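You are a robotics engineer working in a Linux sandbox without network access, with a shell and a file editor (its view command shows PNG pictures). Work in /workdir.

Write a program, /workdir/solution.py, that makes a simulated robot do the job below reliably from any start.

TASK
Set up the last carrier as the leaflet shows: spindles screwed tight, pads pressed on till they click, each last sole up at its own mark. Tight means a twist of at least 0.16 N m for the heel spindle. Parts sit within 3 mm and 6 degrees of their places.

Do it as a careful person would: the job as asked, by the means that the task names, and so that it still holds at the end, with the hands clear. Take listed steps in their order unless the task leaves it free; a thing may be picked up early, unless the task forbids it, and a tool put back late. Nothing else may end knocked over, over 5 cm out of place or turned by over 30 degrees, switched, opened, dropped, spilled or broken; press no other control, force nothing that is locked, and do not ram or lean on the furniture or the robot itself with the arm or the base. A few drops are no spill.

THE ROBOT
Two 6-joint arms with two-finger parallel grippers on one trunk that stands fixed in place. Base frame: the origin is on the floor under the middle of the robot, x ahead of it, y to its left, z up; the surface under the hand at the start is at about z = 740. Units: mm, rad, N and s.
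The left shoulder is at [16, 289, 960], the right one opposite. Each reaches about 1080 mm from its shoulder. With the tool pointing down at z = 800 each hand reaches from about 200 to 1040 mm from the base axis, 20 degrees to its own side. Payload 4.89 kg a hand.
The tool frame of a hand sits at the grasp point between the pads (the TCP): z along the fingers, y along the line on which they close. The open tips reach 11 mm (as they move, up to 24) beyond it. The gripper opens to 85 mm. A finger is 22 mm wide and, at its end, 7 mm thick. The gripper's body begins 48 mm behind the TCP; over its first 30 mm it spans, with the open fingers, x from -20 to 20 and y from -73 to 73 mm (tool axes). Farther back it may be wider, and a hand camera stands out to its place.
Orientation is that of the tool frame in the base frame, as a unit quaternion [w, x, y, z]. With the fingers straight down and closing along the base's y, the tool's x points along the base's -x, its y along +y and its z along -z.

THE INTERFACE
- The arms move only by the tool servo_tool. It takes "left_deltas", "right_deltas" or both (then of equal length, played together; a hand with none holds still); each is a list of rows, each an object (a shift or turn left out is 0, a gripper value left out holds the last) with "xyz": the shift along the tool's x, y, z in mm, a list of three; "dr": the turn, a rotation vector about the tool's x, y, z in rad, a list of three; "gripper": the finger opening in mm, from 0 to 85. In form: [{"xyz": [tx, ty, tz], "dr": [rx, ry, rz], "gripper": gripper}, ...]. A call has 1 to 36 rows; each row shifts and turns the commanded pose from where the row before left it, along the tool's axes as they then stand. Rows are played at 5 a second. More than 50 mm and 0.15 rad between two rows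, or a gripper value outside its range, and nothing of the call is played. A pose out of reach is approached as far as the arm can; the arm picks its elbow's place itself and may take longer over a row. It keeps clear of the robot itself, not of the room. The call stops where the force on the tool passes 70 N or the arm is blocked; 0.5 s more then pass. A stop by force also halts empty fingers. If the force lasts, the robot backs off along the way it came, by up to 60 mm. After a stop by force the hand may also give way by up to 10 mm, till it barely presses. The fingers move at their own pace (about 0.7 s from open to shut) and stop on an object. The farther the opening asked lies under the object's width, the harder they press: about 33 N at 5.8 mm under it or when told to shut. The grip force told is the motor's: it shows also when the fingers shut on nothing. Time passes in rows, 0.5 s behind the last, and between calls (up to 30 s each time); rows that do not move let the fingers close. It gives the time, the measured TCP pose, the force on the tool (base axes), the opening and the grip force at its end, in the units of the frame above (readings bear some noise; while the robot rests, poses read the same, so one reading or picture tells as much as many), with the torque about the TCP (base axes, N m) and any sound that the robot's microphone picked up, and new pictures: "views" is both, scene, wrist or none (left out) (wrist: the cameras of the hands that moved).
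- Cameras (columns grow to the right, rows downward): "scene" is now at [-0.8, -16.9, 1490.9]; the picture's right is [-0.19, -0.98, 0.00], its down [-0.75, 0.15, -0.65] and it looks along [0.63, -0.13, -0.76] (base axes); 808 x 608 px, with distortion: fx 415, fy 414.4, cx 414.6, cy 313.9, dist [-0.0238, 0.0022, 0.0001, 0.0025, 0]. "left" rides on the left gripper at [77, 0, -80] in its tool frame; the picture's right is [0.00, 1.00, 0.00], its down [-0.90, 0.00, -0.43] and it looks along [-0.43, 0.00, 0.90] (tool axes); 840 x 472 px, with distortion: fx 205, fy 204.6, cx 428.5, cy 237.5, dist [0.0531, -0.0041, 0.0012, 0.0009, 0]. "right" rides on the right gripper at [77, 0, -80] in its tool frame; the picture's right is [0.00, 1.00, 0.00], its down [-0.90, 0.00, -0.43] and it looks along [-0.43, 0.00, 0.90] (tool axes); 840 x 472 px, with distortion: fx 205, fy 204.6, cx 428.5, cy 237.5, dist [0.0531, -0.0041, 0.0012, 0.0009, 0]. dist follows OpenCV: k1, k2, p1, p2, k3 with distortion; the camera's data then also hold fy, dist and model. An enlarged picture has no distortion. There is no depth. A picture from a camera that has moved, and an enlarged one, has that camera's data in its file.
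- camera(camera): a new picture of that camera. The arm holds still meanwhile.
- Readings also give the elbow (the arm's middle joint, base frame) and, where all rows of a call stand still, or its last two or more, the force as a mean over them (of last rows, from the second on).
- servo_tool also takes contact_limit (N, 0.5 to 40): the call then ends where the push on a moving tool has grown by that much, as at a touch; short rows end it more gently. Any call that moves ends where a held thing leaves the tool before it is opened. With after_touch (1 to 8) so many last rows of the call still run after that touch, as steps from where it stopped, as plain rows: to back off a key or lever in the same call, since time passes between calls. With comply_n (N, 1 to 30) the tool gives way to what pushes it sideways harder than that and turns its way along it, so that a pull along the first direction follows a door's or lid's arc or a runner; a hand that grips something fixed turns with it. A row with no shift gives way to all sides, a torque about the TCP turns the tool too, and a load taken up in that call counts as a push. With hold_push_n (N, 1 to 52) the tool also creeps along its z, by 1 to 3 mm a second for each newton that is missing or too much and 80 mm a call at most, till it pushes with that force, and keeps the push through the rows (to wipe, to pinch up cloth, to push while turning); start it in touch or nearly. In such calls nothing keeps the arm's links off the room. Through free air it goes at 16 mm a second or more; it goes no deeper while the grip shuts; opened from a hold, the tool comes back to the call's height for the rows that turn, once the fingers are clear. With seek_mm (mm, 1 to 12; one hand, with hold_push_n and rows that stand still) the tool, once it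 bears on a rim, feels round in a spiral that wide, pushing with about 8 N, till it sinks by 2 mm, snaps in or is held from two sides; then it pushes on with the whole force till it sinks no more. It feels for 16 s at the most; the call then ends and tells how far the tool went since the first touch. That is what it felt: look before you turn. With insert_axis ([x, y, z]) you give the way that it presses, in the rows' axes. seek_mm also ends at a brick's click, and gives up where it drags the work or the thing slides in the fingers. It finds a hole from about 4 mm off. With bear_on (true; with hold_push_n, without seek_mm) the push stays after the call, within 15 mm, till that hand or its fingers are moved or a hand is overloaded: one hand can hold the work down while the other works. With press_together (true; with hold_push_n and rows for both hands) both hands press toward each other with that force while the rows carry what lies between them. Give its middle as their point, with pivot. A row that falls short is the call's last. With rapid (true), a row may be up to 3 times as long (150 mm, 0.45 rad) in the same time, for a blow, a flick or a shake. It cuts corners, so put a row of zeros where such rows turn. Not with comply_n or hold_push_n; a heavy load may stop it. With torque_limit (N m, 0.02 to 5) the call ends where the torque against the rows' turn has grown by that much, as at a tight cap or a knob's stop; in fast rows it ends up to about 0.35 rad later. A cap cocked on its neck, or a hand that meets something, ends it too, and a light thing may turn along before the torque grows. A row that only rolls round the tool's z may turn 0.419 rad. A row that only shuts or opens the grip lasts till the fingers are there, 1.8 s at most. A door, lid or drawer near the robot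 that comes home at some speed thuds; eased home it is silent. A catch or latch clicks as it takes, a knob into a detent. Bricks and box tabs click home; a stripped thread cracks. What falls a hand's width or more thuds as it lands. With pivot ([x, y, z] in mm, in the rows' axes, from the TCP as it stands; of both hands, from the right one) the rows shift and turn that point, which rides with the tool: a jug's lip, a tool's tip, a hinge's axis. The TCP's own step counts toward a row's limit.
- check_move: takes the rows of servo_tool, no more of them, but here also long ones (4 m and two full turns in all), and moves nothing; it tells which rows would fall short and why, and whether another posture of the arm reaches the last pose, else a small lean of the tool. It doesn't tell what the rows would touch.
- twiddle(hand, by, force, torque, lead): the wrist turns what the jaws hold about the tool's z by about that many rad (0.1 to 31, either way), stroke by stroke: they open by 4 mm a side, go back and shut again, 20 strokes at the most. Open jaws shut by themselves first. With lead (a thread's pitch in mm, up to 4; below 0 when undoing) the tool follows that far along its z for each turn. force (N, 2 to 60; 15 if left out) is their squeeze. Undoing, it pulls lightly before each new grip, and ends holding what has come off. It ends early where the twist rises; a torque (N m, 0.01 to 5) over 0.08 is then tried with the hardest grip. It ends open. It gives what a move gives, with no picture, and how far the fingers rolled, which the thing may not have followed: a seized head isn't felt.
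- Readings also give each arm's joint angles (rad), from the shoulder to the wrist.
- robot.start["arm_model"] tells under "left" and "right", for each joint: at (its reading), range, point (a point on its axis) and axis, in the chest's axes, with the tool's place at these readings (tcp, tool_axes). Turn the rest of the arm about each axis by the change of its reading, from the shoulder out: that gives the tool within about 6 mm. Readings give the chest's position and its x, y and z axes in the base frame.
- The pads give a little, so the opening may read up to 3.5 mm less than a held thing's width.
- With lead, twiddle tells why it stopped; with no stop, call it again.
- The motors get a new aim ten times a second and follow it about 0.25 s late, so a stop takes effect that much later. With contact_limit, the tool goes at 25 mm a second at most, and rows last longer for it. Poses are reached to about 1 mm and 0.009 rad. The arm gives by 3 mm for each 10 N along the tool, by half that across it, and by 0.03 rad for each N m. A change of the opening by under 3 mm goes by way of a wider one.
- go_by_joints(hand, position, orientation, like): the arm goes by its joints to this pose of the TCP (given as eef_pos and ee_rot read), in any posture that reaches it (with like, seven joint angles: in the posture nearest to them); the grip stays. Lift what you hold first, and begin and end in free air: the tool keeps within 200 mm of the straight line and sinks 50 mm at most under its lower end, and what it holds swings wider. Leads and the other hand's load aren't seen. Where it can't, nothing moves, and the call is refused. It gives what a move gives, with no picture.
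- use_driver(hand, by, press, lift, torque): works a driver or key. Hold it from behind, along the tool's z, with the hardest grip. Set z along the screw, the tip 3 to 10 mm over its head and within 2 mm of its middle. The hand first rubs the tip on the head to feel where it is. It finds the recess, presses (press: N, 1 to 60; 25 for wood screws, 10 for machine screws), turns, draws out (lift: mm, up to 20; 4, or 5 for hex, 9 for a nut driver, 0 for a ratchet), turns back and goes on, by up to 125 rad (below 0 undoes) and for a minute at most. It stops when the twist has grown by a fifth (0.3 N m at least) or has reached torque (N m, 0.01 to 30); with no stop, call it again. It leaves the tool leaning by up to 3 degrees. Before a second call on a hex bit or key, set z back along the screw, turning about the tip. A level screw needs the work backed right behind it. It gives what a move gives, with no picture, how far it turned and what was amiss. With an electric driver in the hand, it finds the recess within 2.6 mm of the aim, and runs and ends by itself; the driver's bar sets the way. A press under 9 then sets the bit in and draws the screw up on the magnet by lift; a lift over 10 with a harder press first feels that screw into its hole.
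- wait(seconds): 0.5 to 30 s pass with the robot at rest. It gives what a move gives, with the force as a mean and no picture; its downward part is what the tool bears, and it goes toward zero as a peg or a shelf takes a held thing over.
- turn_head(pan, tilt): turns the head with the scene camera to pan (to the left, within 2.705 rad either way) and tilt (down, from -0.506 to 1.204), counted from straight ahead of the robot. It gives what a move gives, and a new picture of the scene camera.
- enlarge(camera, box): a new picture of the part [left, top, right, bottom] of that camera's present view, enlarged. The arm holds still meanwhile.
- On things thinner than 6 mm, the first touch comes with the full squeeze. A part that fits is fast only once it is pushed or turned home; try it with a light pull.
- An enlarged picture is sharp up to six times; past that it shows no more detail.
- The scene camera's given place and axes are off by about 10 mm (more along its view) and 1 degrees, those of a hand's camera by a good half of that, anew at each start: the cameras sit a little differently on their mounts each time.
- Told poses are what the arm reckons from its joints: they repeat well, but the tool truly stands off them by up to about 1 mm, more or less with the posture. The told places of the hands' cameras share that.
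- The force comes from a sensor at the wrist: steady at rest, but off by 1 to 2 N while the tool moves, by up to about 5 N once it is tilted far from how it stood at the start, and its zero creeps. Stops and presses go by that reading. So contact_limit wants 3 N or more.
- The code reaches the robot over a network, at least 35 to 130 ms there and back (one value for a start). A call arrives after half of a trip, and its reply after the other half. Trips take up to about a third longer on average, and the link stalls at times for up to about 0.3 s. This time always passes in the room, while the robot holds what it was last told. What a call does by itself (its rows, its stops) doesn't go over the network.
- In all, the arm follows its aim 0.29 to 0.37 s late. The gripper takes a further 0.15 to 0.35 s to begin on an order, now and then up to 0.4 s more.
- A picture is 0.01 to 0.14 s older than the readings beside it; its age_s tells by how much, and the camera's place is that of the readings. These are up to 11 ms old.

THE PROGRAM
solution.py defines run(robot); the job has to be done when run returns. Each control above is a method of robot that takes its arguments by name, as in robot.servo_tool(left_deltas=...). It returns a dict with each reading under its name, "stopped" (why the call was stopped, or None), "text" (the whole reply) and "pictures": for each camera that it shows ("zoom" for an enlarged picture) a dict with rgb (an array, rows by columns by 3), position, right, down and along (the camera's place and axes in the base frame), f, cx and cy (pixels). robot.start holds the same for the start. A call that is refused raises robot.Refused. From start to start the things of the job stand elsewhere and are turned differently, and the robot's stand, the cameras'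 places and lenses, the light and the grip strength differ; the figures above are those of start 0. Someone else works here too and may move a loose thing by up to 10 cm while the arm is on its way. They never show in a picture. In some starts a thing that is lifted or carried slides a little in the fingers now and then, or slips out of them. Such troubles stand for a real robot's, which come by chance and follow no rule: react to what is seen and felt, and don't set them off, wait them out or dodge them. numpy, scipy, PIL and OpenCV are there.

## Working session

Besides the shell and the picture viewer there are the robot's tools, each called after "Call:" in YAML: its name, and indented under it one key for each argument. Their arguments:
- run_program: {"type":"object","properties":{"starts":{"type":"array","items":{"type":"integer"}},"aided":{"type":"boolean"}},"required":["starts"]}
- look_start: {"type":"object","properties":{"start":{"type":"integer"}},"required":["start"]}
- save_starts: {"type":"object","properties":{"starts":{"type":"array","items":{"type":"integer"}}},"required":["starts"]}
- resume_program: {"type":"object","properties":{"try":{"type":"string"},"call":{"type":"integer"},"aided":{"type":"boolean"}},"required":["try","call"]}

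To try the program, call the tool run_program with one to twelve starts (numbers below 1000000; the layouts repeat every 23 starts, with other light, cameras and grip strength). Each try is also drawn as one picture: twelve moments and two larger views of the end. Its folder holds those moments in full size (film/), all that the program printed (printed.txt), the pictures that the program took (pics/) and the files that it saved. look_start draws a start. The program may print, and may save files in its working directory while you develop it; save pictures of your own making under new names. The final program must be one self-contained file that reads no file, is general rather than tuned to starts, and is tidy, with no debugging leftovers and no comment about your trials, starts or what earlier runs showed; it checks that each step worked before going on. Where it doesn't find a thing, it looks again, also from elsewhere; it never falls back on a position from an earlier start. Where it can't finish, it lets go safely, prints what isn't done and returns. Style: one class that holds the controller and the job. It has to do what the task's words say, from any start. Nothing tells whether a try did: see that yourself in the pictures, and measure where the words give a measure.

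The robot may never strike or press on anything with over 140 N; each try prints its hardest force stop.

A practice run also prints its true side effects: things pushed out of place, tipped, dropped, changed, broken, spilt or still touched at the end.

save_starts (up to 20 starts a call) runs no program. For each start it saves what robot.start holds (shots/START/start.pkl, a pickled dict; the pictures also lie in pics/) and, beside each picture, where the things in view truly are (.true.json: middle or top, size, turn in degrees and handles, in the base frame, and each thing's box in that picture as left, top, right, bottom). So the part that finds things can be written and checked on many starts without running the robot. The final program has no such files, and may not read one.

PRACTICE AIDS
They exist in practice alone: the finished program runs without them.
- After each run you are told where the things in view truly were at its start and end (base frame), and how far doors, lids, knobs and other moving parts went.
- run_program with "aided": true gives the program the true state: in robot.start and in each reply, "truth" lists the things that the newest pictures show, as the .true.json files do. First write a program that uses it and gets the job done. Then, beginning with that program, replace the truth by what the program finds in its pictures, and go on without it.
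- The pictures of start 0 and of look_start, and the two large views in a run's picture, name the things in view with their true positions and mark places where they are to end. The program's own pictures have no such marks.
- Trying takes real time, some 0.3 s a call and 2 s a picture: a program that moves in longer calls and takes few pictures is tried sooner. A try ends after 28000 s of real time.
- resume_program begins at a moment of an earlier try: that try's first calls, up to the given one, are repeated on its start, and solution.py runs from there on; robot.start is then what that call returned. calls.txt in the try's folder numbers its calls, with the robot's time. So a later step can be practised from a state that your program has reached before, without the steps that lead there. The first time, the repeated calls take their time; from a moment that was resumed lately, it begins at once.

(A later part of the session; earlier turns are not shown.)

```bash
cd /workdir; ls; cat build.sh; wc -l src/*.py dev/*.py
```

```text
__pycache__
build.sh
dev
job.py
k0.py
layout.py
mont.py
pics
runs
shots
solution.py
src
start0
#!/bin/bash
cd /workdir; cat src/p*.py > job.py
if [ -n "$1" ]; then cat job.py dev/wrap.py "$@" > solution.py; else cp job.py solution.py; fi
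python3 -m py_compile solution.py && wc -l solution.py
  203 src/p0_head.py
  205 src/p1_motion.py
  173 src/p2_vision.py
    3 src/p9_end.py
   10 dev/a1.py
   19 dev/a10.py
   36 dev/a11.py
   27 dev/a2.py
   32 dev/a3.py
   25 dev/a4.py
   25 dev/a5.py
    9 dev/a6.py
   22 dev/a7.py
   16 dev/a8.py
    8 dev/a9.py
   28 dev/an.py
   32 dev/cal.py
   25 dev/d1.py
   21 dev/e1.py
   23 dev/e2.py
   22 dev/e3.py
   17 dev/e4.py
   72 dev/e5.py
   28 dev/e6.py
   67 dev/fitlast.py
  114 dev/lib.py
    3 dev/s2.py
    7 dev/t0.py
    9 dev/t1.py
   11 dev/t2.py
   25 dev/u.py
   29 dev/wrap.py
 1346 total
```

```bash
cd /workdir; cat src/p0_head.py src/p1_motion.py
```

```text
"""Sets up the last carrier: spindles, posts, pads, lot tag and lasts, in the leaflet's order.

Lengths are in mm, angles in rad, poses are 4 x 4 matrices. The work frame is the plate as it
was first found: x along the row of marks, y from the spindles to the posts, z up from its top.
"""
import itertools
from types import SimpleNamespace as Record

import cv2
import numpy as np
from scipy.interpolate import CubicSpline, PchipInterpolator
from scipy.ndimage import map_coordinates
from scipy.optimize import least_squares
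from scipy.spatial import cKDTree
from scipy.spatial.transform import Rotation

EX, EY, UP = np.eye(3)
HANDS = ('left', 'right')
OTHER = {'left': 'right', 'right': 'left'}
SIDE = {'left': 1, 'right': -1}
STILL = {'xyz': [0, 0, 0]}

# The right arm; the left one is its mirror image.
ARM_ROOT = np.array([60., -420., 960.])
UPPER_ARM, FOREARM, ARM_OFFSET, WRIST, HAND = 425., 392., 134., 100., 242.
TOOL_AT_ZERO = np.array([[-1., 0, 0], [0, 0, 1], [0, 1, 0]])
JOINT_LOW = np.array([-2.8, -1.5, 0.2, -1.05, 0.3, -3.0])
JOINT_HIGH = np.array([2.8, 1.8, 2.55, 4.6, 2.85, 3.0])

# The carrier.
PLATE_LEVEL = 761.
PLATE_HALF = np.array([205., 107.5])
MAT = -12.
COLUMNS = (-156., -52., 52., 156.)
SPINDLE_ROW, POST_ROW, MARK_ROW = -52.5, 78.5, -90.
HOLES = np.array([[x, y, 0.] for y in (SPINDLE_ROW, POST_ROW) for x in COLUMNS])
SLOT, SLOT_TOP = np.array([0., -100.5, 4.]), 16.
RACK_TOP, HOLDER_TOP = 8., 2.

# Turned parts as (radius, height) over the lower face of their body.
PROFILES = {'spindle': [(14, 0), (14, 28), (5.5, 28), (5.5, 72)],
            'post': [(10, 0), (10, 63), (4, 63), (4, 71)],
            'pad': [(15, 0), (15, 16)]}
TAG_SIZE = (40., 4., 46.)

# Sections of the larger right last, x from heel to toe and z from sole to thimble: x, z of sole
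# and crest, y of sole and crest, and the half widths at the shares of the height in LAST_LEVELS.
LAST_LEVELS = np.array([0, .1, .28, .5, .72, .9, 1])
LAST_SECTIONS = np.array([
    [-114.5, -26.5, -14.4, -1.4, -1.8, 3.8, 5.2, 7.4, 6.3, 2.4, 1.0, 0.3],
    [-112.5, -35.9, -2.8, -1.7, -1.9, 7.5, 9.1, 11.5, 11.1, 8.0, 4.3, 0.3],
    [-107.5, -46.1, 15.4, -1.4, -1.9, 14.1, 17.0, 19.2, 17.8, 12.9, 7.0, 0.3],
    [-98.5, -48.1, 36.5, -0.5, -1.6, 21.7, 24.1, 23.0, 19.0, 14.0, 8.7, 4.7],
    [-84.5, -48.7, 44.9, -0.3, -1.7, 24.7, 27.4, 26.9, 20.7, 14.9, 11.4, 8.5],
    [-66.5, -46.9, 48.6, -0.1, -0.9, 25.8, 28.4, 28.4, 23.2, 16.7, 12.0, 9.6],
    [-48.5, -43.7, 50.2, 0.0, 0.6, 25.8, 28.4, 28.8, 24.2, 18.0, 13.2, 10.0],
    [-30.5, -41.3, 48.9, 0.1, 2.3, 26.3, 29.4, 29.5, 25.0, 18.5, 13.9, 9.8],
    [-12.5, -42.2, 35.8, 0.1, 3.6, 28.1, 31.6, 31.4, 27.6, 19.4, 13.1, 9.5],
    [5.5, -45.1, 16.1, 0.0, 4.3, 32.8, 35.7, 35.9, 31.4, 22.2, 15.2, 9.5],
    [23.5, -48.1, 1.9, -0.1, 4.1, 37.3, 39.5, 40.2, 36.1, 27.2, 18.8, 12.1],
    [41.5, -46.1, -3.2, 0.4, 4.8, 38.6, 41.8, 41.3, 39.0, 32.1, 24.2, 15.8],
    [61.5, -37.1, -3.5, 2.3, 6.4, 37.0, 39.1, 39.0, 37.1, 33.1, 27.4, 20.6],
    [81.5, -24.7, -0.1, 4.5, 8.0, 33.3, 34.7, 34.8, 33.4, 31.2, 28.4, 23.5],
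    [99.5, -13.5, 5.1, 6.5, 9.0, 29.4, 30.7, 30.5, 29.5, 27.9, 26.5, 23.7],
    [110.5, -4.3, 6.9, 7.9, 9.5, 27.2, 27.2, 26.7, 25.9, 24.8, 22.9, 20.8],
    [114.5, 0.2, 3.1, 8.5, 9.7, 19.9, 19.9, 19.9, 19.5, 18.8, 18.0, 17.4]])
LAST_SCALE = {'blue': np.ones(3), 'yellow': np.array([223 / 229, 84 / 85, 1])}
THIMBLE = np.array([-71., 0.6, 49.])


def unit(v):
    return np.asarray(v, float) / np.linalg.norm(v)


def rot(v):
    return cv2.Rodrigues(np.array(v, float))[0]


def rotvec(R):
    return Rotation.from_matrix(R[:3, :3]).as_rotvec()


def pose(R=None, p=(0, 0, 0)):
    T = np.eye(4)
    T[:3, :3] = np.eye(3) if R is None else R
    T[:3, 3] = p
    return T


def twist(x):
    """The pose that shifts by x[:3] and turns by the rotation vector x[3:]."""
    return pose(rot(x[3:6]), x[:3])


def inv(T):
    return pose(T[:3, :3].T, -T[:3, :3].T @ T[:3, 3])


def apply(T, points):
    return np.asarray(points, float) @ T[:3, :3].T + T[:3, 3]


def shifted(T, by):
    return pose(T[:3, :3], T[:3, 3] + by)


def heading(v):
    return np.arctan2(v[1], v[0])


def level(angle):
    return np.array([np.cos(angle), np.sin(angle), 0.])


def downward(p, yaw, lean=0.):
    """A tool pointing down whose camera looks toward yaw; lean tips the fingers that way."""
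    return pose(rot(yaw * UP) @ rot((np.pi - lean) * EY), p)


def finger_reach(opening):
    """How far the finger tips stand beyond the TCP."""
    return min(24., np.sqrt(57 ** 2 - max(0, opening / 2 - 5) ** 2) - 32)


def hand_boxes(opening):
    """The hand as boxes (low corner, high corner) in the tool frame."""
    g, e = opening / 2, finger_reach(opening)
    finger = np.array([[[-11, g, e - 8], [11, g + 8, e]], [[-12, g, e - 38], [12, g + 15, e - 8]],
                       [[-20, g + 4, -48], [20, g + 36, e - 38]],
                       [[-20, g / 2 + 6, -48], [20, g + 6, e / 2 - 46]]])
    body = [[[-20, -73, -78], [20, 73, -48]], [[-58, -45, -120], [40, 45, -74]],
            [[-50, -50, -300], [50, 50, -120]], [[38, -18, -112], [97, 18, -62]]]
    return np.concatenate([finger, np.sort(finger * [1, -1, 1], axis=1), body])


def corners(boxes):
    picks = np.array(list(itertools.product((0, 1), repeat=3)))
    return np.asarray(boxes, float)[:, picks, [0, 1, 2]].reshape(-1, 3)


def block(half_x, half_y, low, high, step=6.):
    """Points that fill an upright block."""
    spans = ((-half_x, half_x), (-half_y, half_y), (low, high))
    axes = [np.linspace(a, b, int((b - a) / step) + 2) for a, b in spans]
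    return np.stack(np.meshgrid(*axes), -1).reshape(-1, 3)


def lathe(profile, step=5.):
    """Rings of points on a turned part."""
    around = np.linspace(0, 2 * np.pi, 48, endpoint=False)
    rings = np.concatenate([np.linspace(a, b, int(np.hypot(b[0] - a[0], b[1] - a[1]) / step) + 2)
                            for a, b in zip(profile, profile[1:])])
    r, z = rings.T[..., None]
    return np.stack([r * np.cos(around), r * np.sin(around), z + 0 * around], -1)


def last_rings(scale):
    """Rings of points on a last, from heel to toe."""
    count, levels = len(LAST_SECTIONS), len(LAST_LEVELS)
    along = np.linspace(0, count - 1, 4 * count - 3)
    x = PchipInterpolator(np.arange(count), LAST_SECTIONS[:, 0])(along)[:, None]
    table = CubicSpline(np.arange(count), LAST_SECTIONS[:, 1:], bc_type='natural')(along)
    spread = CubicSpline(np.arange(levels), np.eye(levels), bc_type='natural')(np.arange(2 * levels - 1) / 2)
    share = spread @ LAST_LEVELS
    z = table[:, :1] + (table[:, 1:2] - table[:, :1]) * share
    y = table[:, 2:3] + (table[:, 3:4] - table[:, 2:3]) * share
    one, two = (np.stack([x + 0 * z, y + s * table[:, 4:] @ spread.T, z], -1) for s in (1, -1))
    crest = np.linspace(one[:, -1], two[:, -1], 5, axis=1)[:, 1:-1]
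    sole = np.linspace(two[:, 0], one[:, 0], 10, axis=1)[:, 1:-1]
    return np.concatenate([one, crest, two[:, ::-1], sole], 1) * scale


def project(view, points):
    local = apply(inv(view.pose), points)
    return view.centre + view.f * local[..., :2] / np.maximum(local[..., 2:], 1.)


def on_plane(view, pixels, z):
    """Where the rays through these pixels meet the height z."""
    flat = (np.asarray(pixels, float) - view.centre) / view.f
    rays = np.concatenate([flat, np.ones_like(flat[..., :1])], -1) @ view.pose[:3, :3].T
    return view.pose[:3, 3] + rays * (z - view.pose[2, 3]) / np.minimum(rays[..., 2:], -1e-3)


def sample(image, pixels):
    """The image at a grid of pixels; NaN outside it."""
    pixels = np.clip(pixels, -10, 9999).astype(np.float32)
    return cv2.remap(image, pixels[..., 0], pixels[..., 1], cv2.INTER_LINEAR, borderValue=(np.nan,) * 3)


def grid(low, high, step, z=0.):
    x, y = np.meshgrid(np.arange(low[0], high[0] + 1e-6, step), np.arange(low[1], high[1] + 1e-6, step))
    return np.stack([x, y, np.full_like(x, z, float)], -1)


def blobs(mask, least=1):
    """The connected parts of a mask, the largest first."""
    count, labels, stats, centres = cv2.connectedComponentsWithStats(mask.astype(np.uint8))
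    found = [Record(index=i, labels=labels, area=stats[i, 4], box=stats[i, :4], centre=centres[i])
             for i in range(1, count) if stats[i, 4] >= least]
    return sorted(found, key=lambda blob: -blob.area)


class LastCarrierJob:
    """The controller of both arms and the job."""

    def __init__(self, robot):
        self.robot = robot
        self.state = dict(robot.start)
        self.lenses = dict(robot.start['pictures'])
        self.frame = {name: pose(p=PLATE_LEVEL * UP) for name in self.lenses}
        self.mount = {hand: inv(self.frame[hand] @ self.tcp(hand)) @ self.told_pose(self.lenses[hand])
                      for hand in HANDS}
        self.mount_error = {name: np.eye(4) for name in self.lenses}
        self.gains = {name: np.ones(3, np.float32) for name in self.lenses}
        self.load = {hand: None for hand in HANDS}
        self.plate = None
        self.parts = []
        self.fixtures = []
        self.views = []

    # ---------------------------------------------------------------- readings and kinematics

    def call(self, control, **arguments):
        reply = getattr(self.robot, control)(**arguments)
        self.state.update(reply)
        return reply

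    def tcp(self, hand):
        w, x, y, z = self.state[hand + '_ee_rot']
        told = pose(Rotation.from_quat([x, y, z, w]).as_matrix(), self.state[hand + '_eef_pos'])
        return inv(self.frame[hand]) @ told

    def opening(self, hand):
        return self.state[hand + '_opening']

    def root(self, hand):
        return apply(inv(self.frame[hand]), ARM_ROOT * [1, -SIDE[hand], 1])

    def joints(self, hand, T, margin=0.):
        """The joint angles of a tool pose, or None unless they are within range by the margin."""
        mirror = np.diag([1., -SIDE[hand], 1, 1])
        T = mirror @ self.frame[hand] @ T @ mirror
        x, y, z = T[:3, 3] - HAND * T[:3, 2] - ARM_ROOT
        radius = np.hypot(x, y)
        if radius < ARM_OFFSET + 10:
            return None
        swing = np.arctan2(y, x) - np.arcsin(ARM_OFFSET / radius)
        R = rot(-swing * UP) @ T[:3, :3] @ TOOL_AT_ZERO.T
        pitch = np.arctan2(-R[0, 1], -R[2, 1])
        out, rise = np.sqrt(radius ** 2 - ARM_OFFSET ** 2) - WRIST * np.cos(pitch), z + WRIST * np.sin(pitch)
        bend = (out ** 2 + rise ** 2 - UPPER_ARM ** 2 - FOREARM ** 2) / (2 * UPPER_ARM * FOREARM)
        if abs(bend) > 1:
            return None
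        elbow = np.arccos(bend)
        shoulder = np.arctan2(out, rise) - np.arctan2(FOREARM * np.sin(elbow), UPPER_ARM + FOREARM * bend)
        q = np.array([swing, shoulder, elbow, (shoulder + elbow - pitch + 1.3) % (2 * np.pi) - 1.3,
                      np.arccos(np.clip(R[1, 1], -1, 1)), np.arctan2(-R[1, 0], R[1, 2])])
        return q if (q > JOINT_LOW + margin).all() and (q < JOINT_HIGH - margin).all() else None

    def arm(self, hand, q):
        """The tool pose at these joint angles, and the arm as a chain of points."""
        pitch, swing = q[1] + q[2] - q[3], rot(q[0] * UP)
        R = swing @ rot(pitch * EY) @ rot(-q[4] * EX) @ rot(q[5] * EY) @ TOOL_AT_ZERO
        elbow = UPPER_ARM * rot(q[1] * EY)[:, 2]
        wrist = elbow + FOREARM * rot((q[1] + q[2]) * EY)[:, 2]
        aside = ARM_OFFSET * EY
        chain = np.array([aside, elbow + aside, elbow, wrist, wrist + aside,
                          wrist + aside + WRIST * rot(pitch * EY)[:, 0]]) @ swing.T + ARM_ROOT
        mirror = np.diag([1., -SIDE[hand], 1, 1])
        into = inv(self.frame[hand]) @ mirror
        tool = into @ pose(R, chain[-1] + HAND * R[:, 2]) @ mirror
        chain = np.vstack([apply(into, chain), apply(tool, -110 * UP)])
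        return tool, np.linspace(chain[:-1], chain[1:], 8).reshape(-1, 3)

    def reachable(self, hand, *poses, margin=0.02):
        return all(self.joints(hand, T, margin) is not None for T in poses)

    # ---------------------------------------------------------------- clearance

    def obstacles(self, *without):
        """Points on everything known to stand on the bench."""
        if self.plate is None:
            return np.zeros((0, 3))
        loose = [apply(part.pose, part.rings.reshape(-1, 3)[::3]) for part in self.parts
                 if not any(part is other for other in without + tuple(self.load.values()))]
        rim = block(*PLATE_HALF, 0, 0, 10)
        rim = rim[(np.abs(rim[:, :2]) > PLATE_HALF - 1).any(1)]
        slot = block(25, 7, 0, SLOT_TOP) + SLOT * [1, 1, 0]
        leaflet = block(220, 0, 0, 260, 18)
        leaflet[:, 1] = 180 + 0.3 * leaflet[:, 2]
        return np.concatenate(loose + self.fixtures + [apply(self.plate, rim), apply(self.plate, slot), leaflet])

    def clearance(self, poses, boxes, points):
        """The least distance between boxes that ride with the tool and the points; 30 at the most."""
        least, tips = 30., corners(boxes)
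        for T in poses:
            hull = apply(T, tips)
            near = points[((points > hull.min(0) - least) & (points < hull.max(0) + least)).all(1)]
            if len(near):
                local = apply(inv(T), near)[:, None]
                outside = np.maximum(boxes[:, 0] - local, local - boxes[:, 1])
                gaps = np.linalg.norm(outside.clip(0), axis=2) + outside.max(2).clip(None, 0)
                least = min(least, gaps.min())
        return least

    def headroom(self, T, boxes):
        """How far the boxes' lowest corner is above the mat or the plate."""
        hull = apply(T, corners(boxes))
        over_plate = (np.abs(apply(inv(self.plate), hull)[:, :2]) < PLATE_HALF + 2).all(1)
        return (hull[:, 2] - np.where(over_plate, 0, MAT)).min()

    def swept_boxes(self, hand, opening):
        boxes = hand_boxes(opening)
        if self.load[hand] is None:
            return boxes
        pieces = np.array_split(apply(self.load[hand].in_hand, self.load[hand].rings), 4)
        return np.concatenate([boxes, [[piece.min((0, 1)), piece.max((0, 1))] for piece in pieces]])

    # ---------------------------------------------------------------- motion

    def servo(self, hand, rows, **limits):
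        """Plays rows, as many calls as it takes, up to the first stop."""
        for first in range(0, len(rows), 36):
            reply = self.call('servo_tool', **{hand + '_deltas': rows[first:first + 36]}, **limits)
            if reply['stopped']:
                break
        return reply

    @staticmethod
    def rows(poses, step, turn):
        """Rows along straight lines through the poses."""
        rows = []
        for A, B in zip(poses, poses[1:]):
            shift, spin = B[:3, 3] - A[:3, 3], rotvec(inv(A) @ B)
            count = max(1, int(np.ceil(max(np.linalg.norm(shift) / step, np.linalg.norm(spin) / turn))))
            for i in range(count):
                axes = A[:3, :3] @ rot(spin * i / count)
                rows.append({'xyz': (shift @ axes / count).tolist(), 'dr': (spin / count).tolist()})
        return rows

    def move(self, hand, *poses, step=45., turn=0.14, grip=None):
        """Goes through free air along straight lines, and comes to rest."""
        rows = self.rows((self.tcp(hand),) + poses, step, turn) + [STILL, STILL]
        if grip is not None:
            rows[0]['gripper'] = grip
        reply = self.servo(hand, rows)
        if reply['stopped']:
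            raise RuntimeError(f'the {hand} arm was stopped: {reply["stopped"]}')
        if np.linalg.norm(self.tcp(hand)[:3, 3] - poses[-1][:3, 3]) > 12:
            raise RuntimeError(f'the {hand} arm did not get to its goal')

    def feel(self, hand, goal, force, step=5.):
        """Goes straight toward the goal and tells whether a touch ended the way."""
        reply = self.servo(hand, self.rows((self.tcp(hand), goal), step, 0.05), contact_limit=force)
        if reply['stopped'] and 'as much as was asked' not in reply['stopped']:
            raise RuntimeError(f'the {hand} arm was stopped: {reply["stopped"]}')
        return bool(reply['stopped'])

    def fingers(self, hand, opening):
        self.servo(hand, [{'gripper': float(np.clip(opening, 0, 85))}, STILL])
        return self.opening(hand)

    def raised(self, hand, T, height):
        """The pose lifted to that height, drawn toward the shoulder as far as the reach needs."""
        T = shifted(T, max(0, height - T[2, 3]) * UP)
        inward = unit((self.root(hand) - T[:3, 3]) * [1, 1, 0])
        for pull in range(0, 200, 10):
            if self.reachable(hand, shifted(T, pull * inward), margin=0):
                return shifted(T, pull * inward)
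        return None

    def swing(self, hand, A, B, step, turn):
        """Poses on the way from A to B along which every joint turns evenly."""
        start, end = self.joints(hand, A, -0.05), self.joints(hand, B, -0.05)
        dense = [self.arm(hand, q)[0] for q in np.linspace(start, end, 81)]
        cost = np.cumsum([0] + [max(np.linalg.norm(b[:3, 3] - a[:3, 3]) / step,
                                    np.linalg.norm(rotvec(inv(a) @ b)) / turn) + 1e-6
                                for a, b in zip(dense, dense[1:])])
        shares = np.interp(np.linspace(0, cost[-1], int(cost[-1] * 1.05) + 2), cost, np.linspace(0, 1, 81))
        return dense, [self.arm(hand, start + (end - start) * share)[0] for share in shares[1:]]

    def travel(self, hand, goal, grip=None, step=45., turn=0.14):
        """Takes the hand to a pose in free air, as low as the things on the bench allow."""
        start, points = self.tcp(hand), self.obstacles()
        boxes = self.swept_boxes(hand, max(self.opening(hand), grip or 0))
        wanted = min(15, self.clearance([start, goal], boxes, points) - 1)
        if not self.reachable(hand, goal, margin=-0.05):
            raise RuntimeError(f'the {hand} arm cannot reach its goal')
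        for height in min(start[2, 3], goal[2, 3]) + np.arange(0, 400, 25):
            A, B = self.raised(hand, start, height), self.raised(hand, goal, height)
            if A is None or B is None:
                continue
            dense, way = self.swing(hand, A, B, step, turn)
            if self.plate is None or (min(self.headroom(T, boxes) for T in dense) >= wanted
                                      and self.clearance(dense, boxes, points) >= wanted):
                ends = [[] if np.allclose(T, end, atol=0.5) else [T] for T, end in ((A, start), (goal, B))]
                return self.move(hand, *ends[0], *way, *ends[1], step=step, turn=turn, grip=grip)
        raise RuntimeError(f'no free way for the {hand} arm')

    def parking_pose(self, hand):
        return inv(self.frame[hand]) @ downward([380, 600 * SIDE[hand], 1120], 0.4 * SIDE[hand])

    def park(self, hand):
        goal = self.parking_pose(hand)
        if np.linalg.norm(self.tcp(hand)[:3, 3] - goal[:3, 3]) > 10:
            self.travel(hand, goal)
```

```bash
cd /workdir; cat src/p2_vision.py src/p9_end.py dev/wrap.py dev/u.py dev/d1.py
```

```text
    # ---------------------------------------------------------------- pictures

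    @staticmethod
    def told_pose(picture):
        u, _, v = np.linalg.svd(np.array([picture['right'], picture['down'], picture['along']]).T)
        return pose(u @ v, picture['position'])

    def camera_pose(self, camera):
        if camera == 'scene':
            return inv(self.frame[camera]) @ self.told_pose(self.lenses[camera]) @ self.mount_error[camera]
        return self.tcp(camera) @ self.mount[camera] @ self.mount_error[camera]

    def look(self, camera, point=None, span=None):
        """An enlarged picture that spans so many mm around the point, or the whole view."""
        lens = self.lenses[camera]
        size = np.array(lens['rgb'].shape[1::-1], float)
        middle, half = size / 2, size / 2 - 1
        if point is not None:
            local = apply(inv(self.camera_pose(camera)), point)
            local[2] = max(local[2], 0.4 * np.linalg.norm(local))
            flat = local[:2] / local[2]
            bulge = 1 + lens['dist'][0] * (flat @ flat) + lens['dist'][1] * (flat @ flat) ** 2
            half = half * np.clip(lens['f'] * span / local[2] / size[0], 1 / 6, 1)
            middle = np.clip(lens['f'] * flat * bulge + [lens['cx'], lens['cy']], half, size - half)
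        box = [int(round(edge)) for edge in np.r_[middle - half, middle + half]]
        picture = self.call('enlarge', camera=camera, box=box)['pictures']['zoom']
        view = Record(camera=camera, told=self.told_pose(picture), f=picture['f'], raw=picture['rgb'],
                      centre=np.array([picture['cx'], picture['cy']]),
                      hands={hand: (self.frame[hand] @ self.tcp(hand), self.opening(hand)) for hand in HANDS})
        return self.develop(view)

    def develop(self, view):
        """Gives a view its pose and its colours by the camera's present calibration."""
        view.pose = inv(self.frame[view.camera]) @ view.told @ self.mount_error[view.camera]
        view.rgb = cv2.GaussianBlur(view.raw.astype(np.float32), (0, 0), 0.7) * self.gains[view.camera]
        return view

    # ---------------------------------------------------------------- the plate

    @staticmethod
    def dark_spots(view, low, high, step):
        """Round dark spots of about a hole's size on the plate's level."""
        ground = grid(low, high, step)
        grey = sample(view.rgb.max(2), project(view, ground))
        unseen = cv2.dilate(np.isnan(grey).astype(np.uint8), np.ones((5, 5))) > 0
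        grey = np.nan_to_num(grey)
        around = cv2.morphologyEx(grey, cv2.MORPH_CLOSE, np.ones((int(20 / step) | 1,) * 2, np.uint8))
        spots = []
        for blob in blobs(grey < 0.72 * around, 35 / step ** 2):
            x, y, w, h = blob.box
            if max(w, h) * step < 19 and blob.area > 0.6 * w * h and not unseen[y:y + h, x:x + w].any():
                spots.append([*(low[:2] + blob.centre * step), 0])
        return np.array(spots).reshape(-1, 3)

    def find_holes(self, view):
        """Matches the plate's pattern of holes; gives the plate's pose and (hole, pixel) pairs."""
        height, width = view.rgb.shape[:2]
        seen = on_plane(view, grid((0, 0), (width, height), 20)[..., :2].reshape(-1, 2), 0)
        low, high = (np.clip(end, view.pose[:3, 3] - 1200, view.pose[:3, 3] + 1200)
                     for end in (seen.min(0), seen.max(0)))
        spots = self.dark_spots(view, low, high, 1.)
        found, pattern = spots @ [1, 1j, 0], HOLES @ [1, 1j, 0]
        marks = (np.array(COLUMNS)[:, None] + [-21, 0, 21] + 1j * (MARK_ROW + np.array([0, 11.5, 0]))).ravel()
        best = None
        for (a, b), first in itertools.product(itertools.permutations(found, 2), (0, 1, 2, 4, 5, 6)):
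            factor = (b - a) / (pattern[first + 1] - pattern[first])
            if not 0.85 < abs(factor) < 1.15:
                continue
            gaps = np.abs((a + factor * (pattern - pattern[first]))[:, None] - found)
            hits = np.flatnonzero(gaps.min(1) < 7)
            if len(hits) < 5:
                continue
            nearest = gaps.argmin(1)[hits]
            factor, origin = np.polyfit(pattern[hits], found[nearest], 1)
            at = origin + factor * np.r_[marks, SLOT @ [1, 1j, 0] + np.array([-8, 0, 8])]
            colour = sample(view.rgb, project(view, np.c_[at.real, at.imag, 0 * at.real])[None])[0]
            bright = colour.max(1) + 1
            vivid = np.ptp(colour[:-3], axis=1) > 0.35 * bright[:-3]
            if vivid.sum() < 4 or np.median(bright[-3:]) > 0.55 * np.median(bright[:-3][vivid]):
                continue
            score = len(hits) + vivid.sum() / 2 - np.abs(origin + factor * pattern[hits] - found[nearest]).mean()
            if best is None or score > best.score:
                eye = view.pose[:3, 3]
                centre = eye + ([origin.real, origin.imag, 0] - eye) / abs(factor)
                best = Record(score=score, plate=pose(rot(np.angle(factor) * UP), centre),
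                              pairs=list(zip(HOLES[hits], project(view, spots[nearest]))))
        return best

    def plate_views(self):
        """Views in which to look for the plate, the cheapest first."""
        pan, tilt = self.state['head pan, tilt']
        for hand in HANDS:
            self.move(hand, shifted(self.tcp(hand), max(10, 360 - self.tcp(hand)[2, 3]) * UP))
            self.park(hand)
        for turn in (0, 0.5, -0.5, 1.1, -1.1):
            if turn:
                self.lenses['scene'] = self.call('turn_head', pan=pan + turn, tilt=tilt)['pictures']['scene']
            eye = self.camera_pose('scene')
            yield self.look('scene', apply(eye, 1000 * UP), 1300)
            if not turn:
                yield from (self.look(hand) for hand in HANDS)

    def find_plate(self):
        match = next(filter(None, map(self.find_holes, self.plate_views())), None)
        if match is None:
            raise RuntimeError('the carrier plate was not found')
        self.frame = {name: frame @ match.plate for name, frame in self.frame.items()}
        self.plate = np.eye(4)

    def calibrate(self, hand):
        """Fits this hand's camera mount and its arm's reckoning of the plate to views of the holes."""
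        toward = -self.root(hand) * [1, 1, 0]
        distance, ahead = np.linalg.norm(toward), heading(toward)
        spot = -unit(toward) * max(40, distance - 780)
        sights, views = [], []
        for height, yaw, lean in ((230, 1.3, 0), (230, 0, 0.4), (230, -1.3, 0), (230, -2.6, -0.3),
                                  (300, -0.7, 0), (300, 0, 0), (300, 0.7, -0.2), (280, 2.4, 0.2)):
            T = downward(spot + height * UP, ahead + yaw, lean)
            if len(views) == 4 or not self.reachable(hand, T):
                continue
            self.travel(hand, T)
            view = self.look(hand, 10 * EY, 800)
            match = self.find_holes(view)
            if match and np.linalg.norm(match.plate[:2, 3]) < 50:
                views.append(view)
                sights += [(view, hole, pixel) for hole, pixel in match.pairs]
        if len(views) < 3:
            raise RuntimeError(f'the {hand} camera does not see the plate')

        def plate_of(x):
            return pose(rot(x[9] * UP), x[6:9])

        def misfit(x, height):
            errors = [project(Record(pose=view.pose @ twist(x), f=view.f, centre=view.centre),
                              apply(plate_of(x), hole)) - pixel for view, hole, pixel in sights]
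            return np.r_[np.ravel(errors), x[:3] / 30, x[3:6] * 15, 0 if height is None else 5 * (x[8] - height)]

        x = least_squares(misfit, np.zeros(10), args=(None,), loss='soft_l1', f_scale=0.5).x
        if np.percentile(np.abs(misfit(x, None)), 85) > 1:
            raise RuntimeError(f'the {hand} views of the plate do not agree')
        x = least_squares(misfit, x, args=(self.touch_plate(hand, plate_of(x)),), loss='soft_l1', f_scale=0.5).x
        self.frame[hand] = self.frame[hand] @ plate_of(x)
        self.mount_error[hand] = twist(x)
        self.balance(hand, views)
        self.views += [self.develop(view) for view in views]

    def touch_plate(self, hand, plate):
        """The height at which the shut fingers touch the bare plate."""
        ahead = heading(-self.root(hand))
        for lean in (0, 0.2, 0.4, 0.6, 0.8):
            spots = sorted(([x, 10, 0] for x in (-104, 0, 104, 170, -170)),
                           key=lambda p: np.linalg.norm(p - self.root(hand)))
            T = downward(apply(plate, spots[0]), ahead, lean)
            T = shifted(T, (plate[2, 3] - apply(T, corners(hand_boxes(0)[:1]))[:, 2].min()) * UP)
            if self.reachable(hand, shifted(T, 100 * UP), margin=0.15):
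                self.travel(hand, shifted(T, 100 * UP), grip=8)
                self.move(hand, shifted(T, 25 * UP), step=30)
                if not self.feel(hand, shifted(T, -15 * UP), 4, step=3):
                    raise RuntimeError('the plate is not where it was seen')
                height = apply(self.tcp(hand), corners(hand_boxes(8)[:1]))[:, 2].min()
                self.move(hand, shifted(T, 100 * UP))
                return height
        return None

    def balance(self, camera, views):
        """Takes the camera's colour cast from the bare metal of the plate."""
        metal = grid((-190, -35), (190, 60), 10)
        colours = np.concatenate([sample(view.raw.astype(np.float32), project(self.develop(view), metal))
                                  for view in views]).reshape(-1, 3)
        colours = colours[(colours.max(1) < 245) & (colours.min(1) > 50)]
        if len(colours) > 50:
            self.gains[camera] = np.median(colours.mean(1, keepdims=True) / colours, 0).astype(np.float32)


def run(robot):
    LastCarrierJob(robot).work()


import pickle, time, traceback
np.set_printoptions(precision=2, suppress=True, linewidth=170)
class Dev(LastCarrierJob):
    count = 0
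    def log(self, *a):
        with open('log.txt', 'a') as f: print(f"{self.state['clock']:7.1f}", *a, file=f)
    def call(self, control, **kw):
        r = super().call(control, **kw); Dev.count += 1
        if r.get('truth'): self.truth = r['truth']
        if control == 'servo_tool':
            h = 'left' if 'left_deltas' in kw else 'right'; T = self.tcp(h)
            extra = [l[:110] for l in r['text'].split('\n') if not l.startswith(('left', 'right', 'chest', 'head', 'clock', 'truth'))]
            import sys; who = [f.name for f in traceback.extract_stack()[:-1] if f.name not in ('servo', 'call')][-3:]
            self.log(Dev.count, '/'.join(who), h[0], len(kw[h + '_deltas']), {k: v for k, v in kw.items() if 'deltas' not in k} or '', T[:3, 3], 'F', (np.array(r.get(h + '_mean force', r[h + '_contact_force'])) @ self.frame[h][:3, :3]).round(1), 'Mz', r[h + '_moment'][2], 'w', r[h + '_opening'], r[h + '_gripper_force'], *extra)
        return r
    def look(self, camera, point=None, span=None):
        v = super().look(camera, point, span); who = '/'.join([f.name for f in traceback.extract_stack()[:-1]][-2:])
        d = {k: x for k, x in vars(v).items() if k != 'rgb'}; d['raw'] = cv2.imencode('.jpg', v.raw, [1, 97])[1]; d.update(who=who, point=point, gains=self.gains[camera], truth=getattr(self, 'truth', None), frame=self.frame[camera])
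        pickle.dump(d, open(f'view_{Dev.count:04d}.pkl', 'wb')); self.log(Dev.count, 'look', camera, who); v.n = Dev.count
        return v
    def save(self, name):
        d = {k: v for k, v in vars(self).items() if k not in ('robot', 'state')}
        d['views'] = [Record(**{k: x for k, x in vars(v).items() if k in ('camera', 'told', 'f', 'raw', 'centre', 'hands', 'n')}) for v in self.views]
        pickle.dump((Dev.count, d), open(f'state_{name}.pkl', 'wb')); self.log('SAVED', name, 'at call', Dev.count)
    def restore(self, path):
        Dev.count, d = pickle.load(open(path, 'rb')); vars(self).update(d)
        for v in self.views: self.develop(v)
import sys, glob, pickle; sys.path[:0]=['/workdir']
from job import *
from mont import mont
np.set_printoptions(precision=2, suppress=True, linewidth=170)
def bgr(a): return np.ascontiguousarray(np.clip(a,0,255).astype(np.uint8)[...,::-1])
def fake(n=2):
    class R: start=pickle.load(open(f'/workdir/shots/{n}/start.pkl','rb'))
    return LastCarrierJob(R)
def views(run,who=''):
    out=[]
    for f in sorted(glob.glob(f'/workdir/runs/{run}/view_*.pkl')):
        v=Record(**pickle.load(open(f,'rb')))
        if who not in v.who: continue
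        v.raw=cv2.imdecode(v.raw,1); v.rgb=cv2.GaussianBlur(v.raw.astype(np.float32),(0,0),0.7)*v.gains; v.n=int(f[-8:-4]); v.run=run; out.append(v)
    return out
def state(run,name):
    j=fake(int(run.split('start')[1])%23 if int(run.split('start')[1])%23<12 else 2); vars(j).update(pickle.load(open(f'/workdir/runs/{run}/state_{name}.pkl','rb'))[1])
    for v in j.views: j.develop(v)
    return j
def dots(im,uv,c=(0,0,255),r=1):
    for u in np.reshape(uv,(-1,2)):
        if np.abs(u).max()<5000: cv2.circle(im,(int(round(u[0]*8)),int(round(u[1]*8))),r*8,c,1,cv2.LINE_AA,3)
    return im
def truthT(v,name):
    return [(t,apply(inv(v.frame),t['centre'])) for t in v.truth if name in t['name']]
def run(robot):
    j = Dev(robot); t = time.time()
    old = j.touch_plate
    def touch(h, P): z = old(h, P); print('vision z', P[2, 3] + j.frame[h][2, 3], 'touch', z and z + j.frame[h][2, 3]); return z
    j.touch_plate = touch
    j.find_plate(); print(j.frame['left'][:3, 3], np.degrees(heading(j.frame['left'][:, 0])))
    for h in HANDS:
        j.calibrate(h); print(h, j.frame[h][:3, 3], np.degrees(heading(j.frame[h][:, 0])), j.mount_error[h][:3, 3], rotvec(j.mount_error[h]) * 1000, j.gains[h])
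        for x in (-330, -110, 110, 330):
            for y, yaw in ((-170, 0), (-60, 0.4)):
                T = j.raised(h, downward([x, y - 40, 0], np.pi / 2 + yaw, 0), 260)
                if T is not None and j.joints(h, T)[2] < 2.4 and x * SIDE[h] < 0 and (y < -100 or abs(x) > 200): j.travel(h, T); j.views.append(j.look(h, [x, y, 0], 640))
        j.park(h)
    if j.frame['left'][1, 3] > 300:
        JOINT_HIGH[2] = 3.1; h = 'left'; A = j.tcp(h); seen = set()
        for az in (-0.8, -0.3, 0.2, 0.7, 1.2):
            for lean, yaw in ((0, 0), (0, 2.5), (-0.5, 0), (0.5, 0)):
                out = []
                for r in range(460, 199, -20):
                    T = inv(j.frame[h]) @ downward(np.array([60, 420, 799]) + r * level(az), az + yaw, lean); q = j.joints(h, T, -0.5)
                    rep = robot.check_move(left_deltas=j.rows((A, T), 5000, 9))['text']; out.append(f"{r}:{q[2] if q is not None else 0:.2f}")
                    if rep[:30] not in seen: seen.add(rep[:30]); print(rep[:300])
                    if 'short' in rep and 'no row' not in rep.lower() and 'none' not in rep.lower(): out.append(rep[:170]); break
                j.log(az, lean, yaw, *out[-2:])
    j.look('scene', [0, -60, 0], 1200); j.save('survey'); print(time.time() - t)
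```

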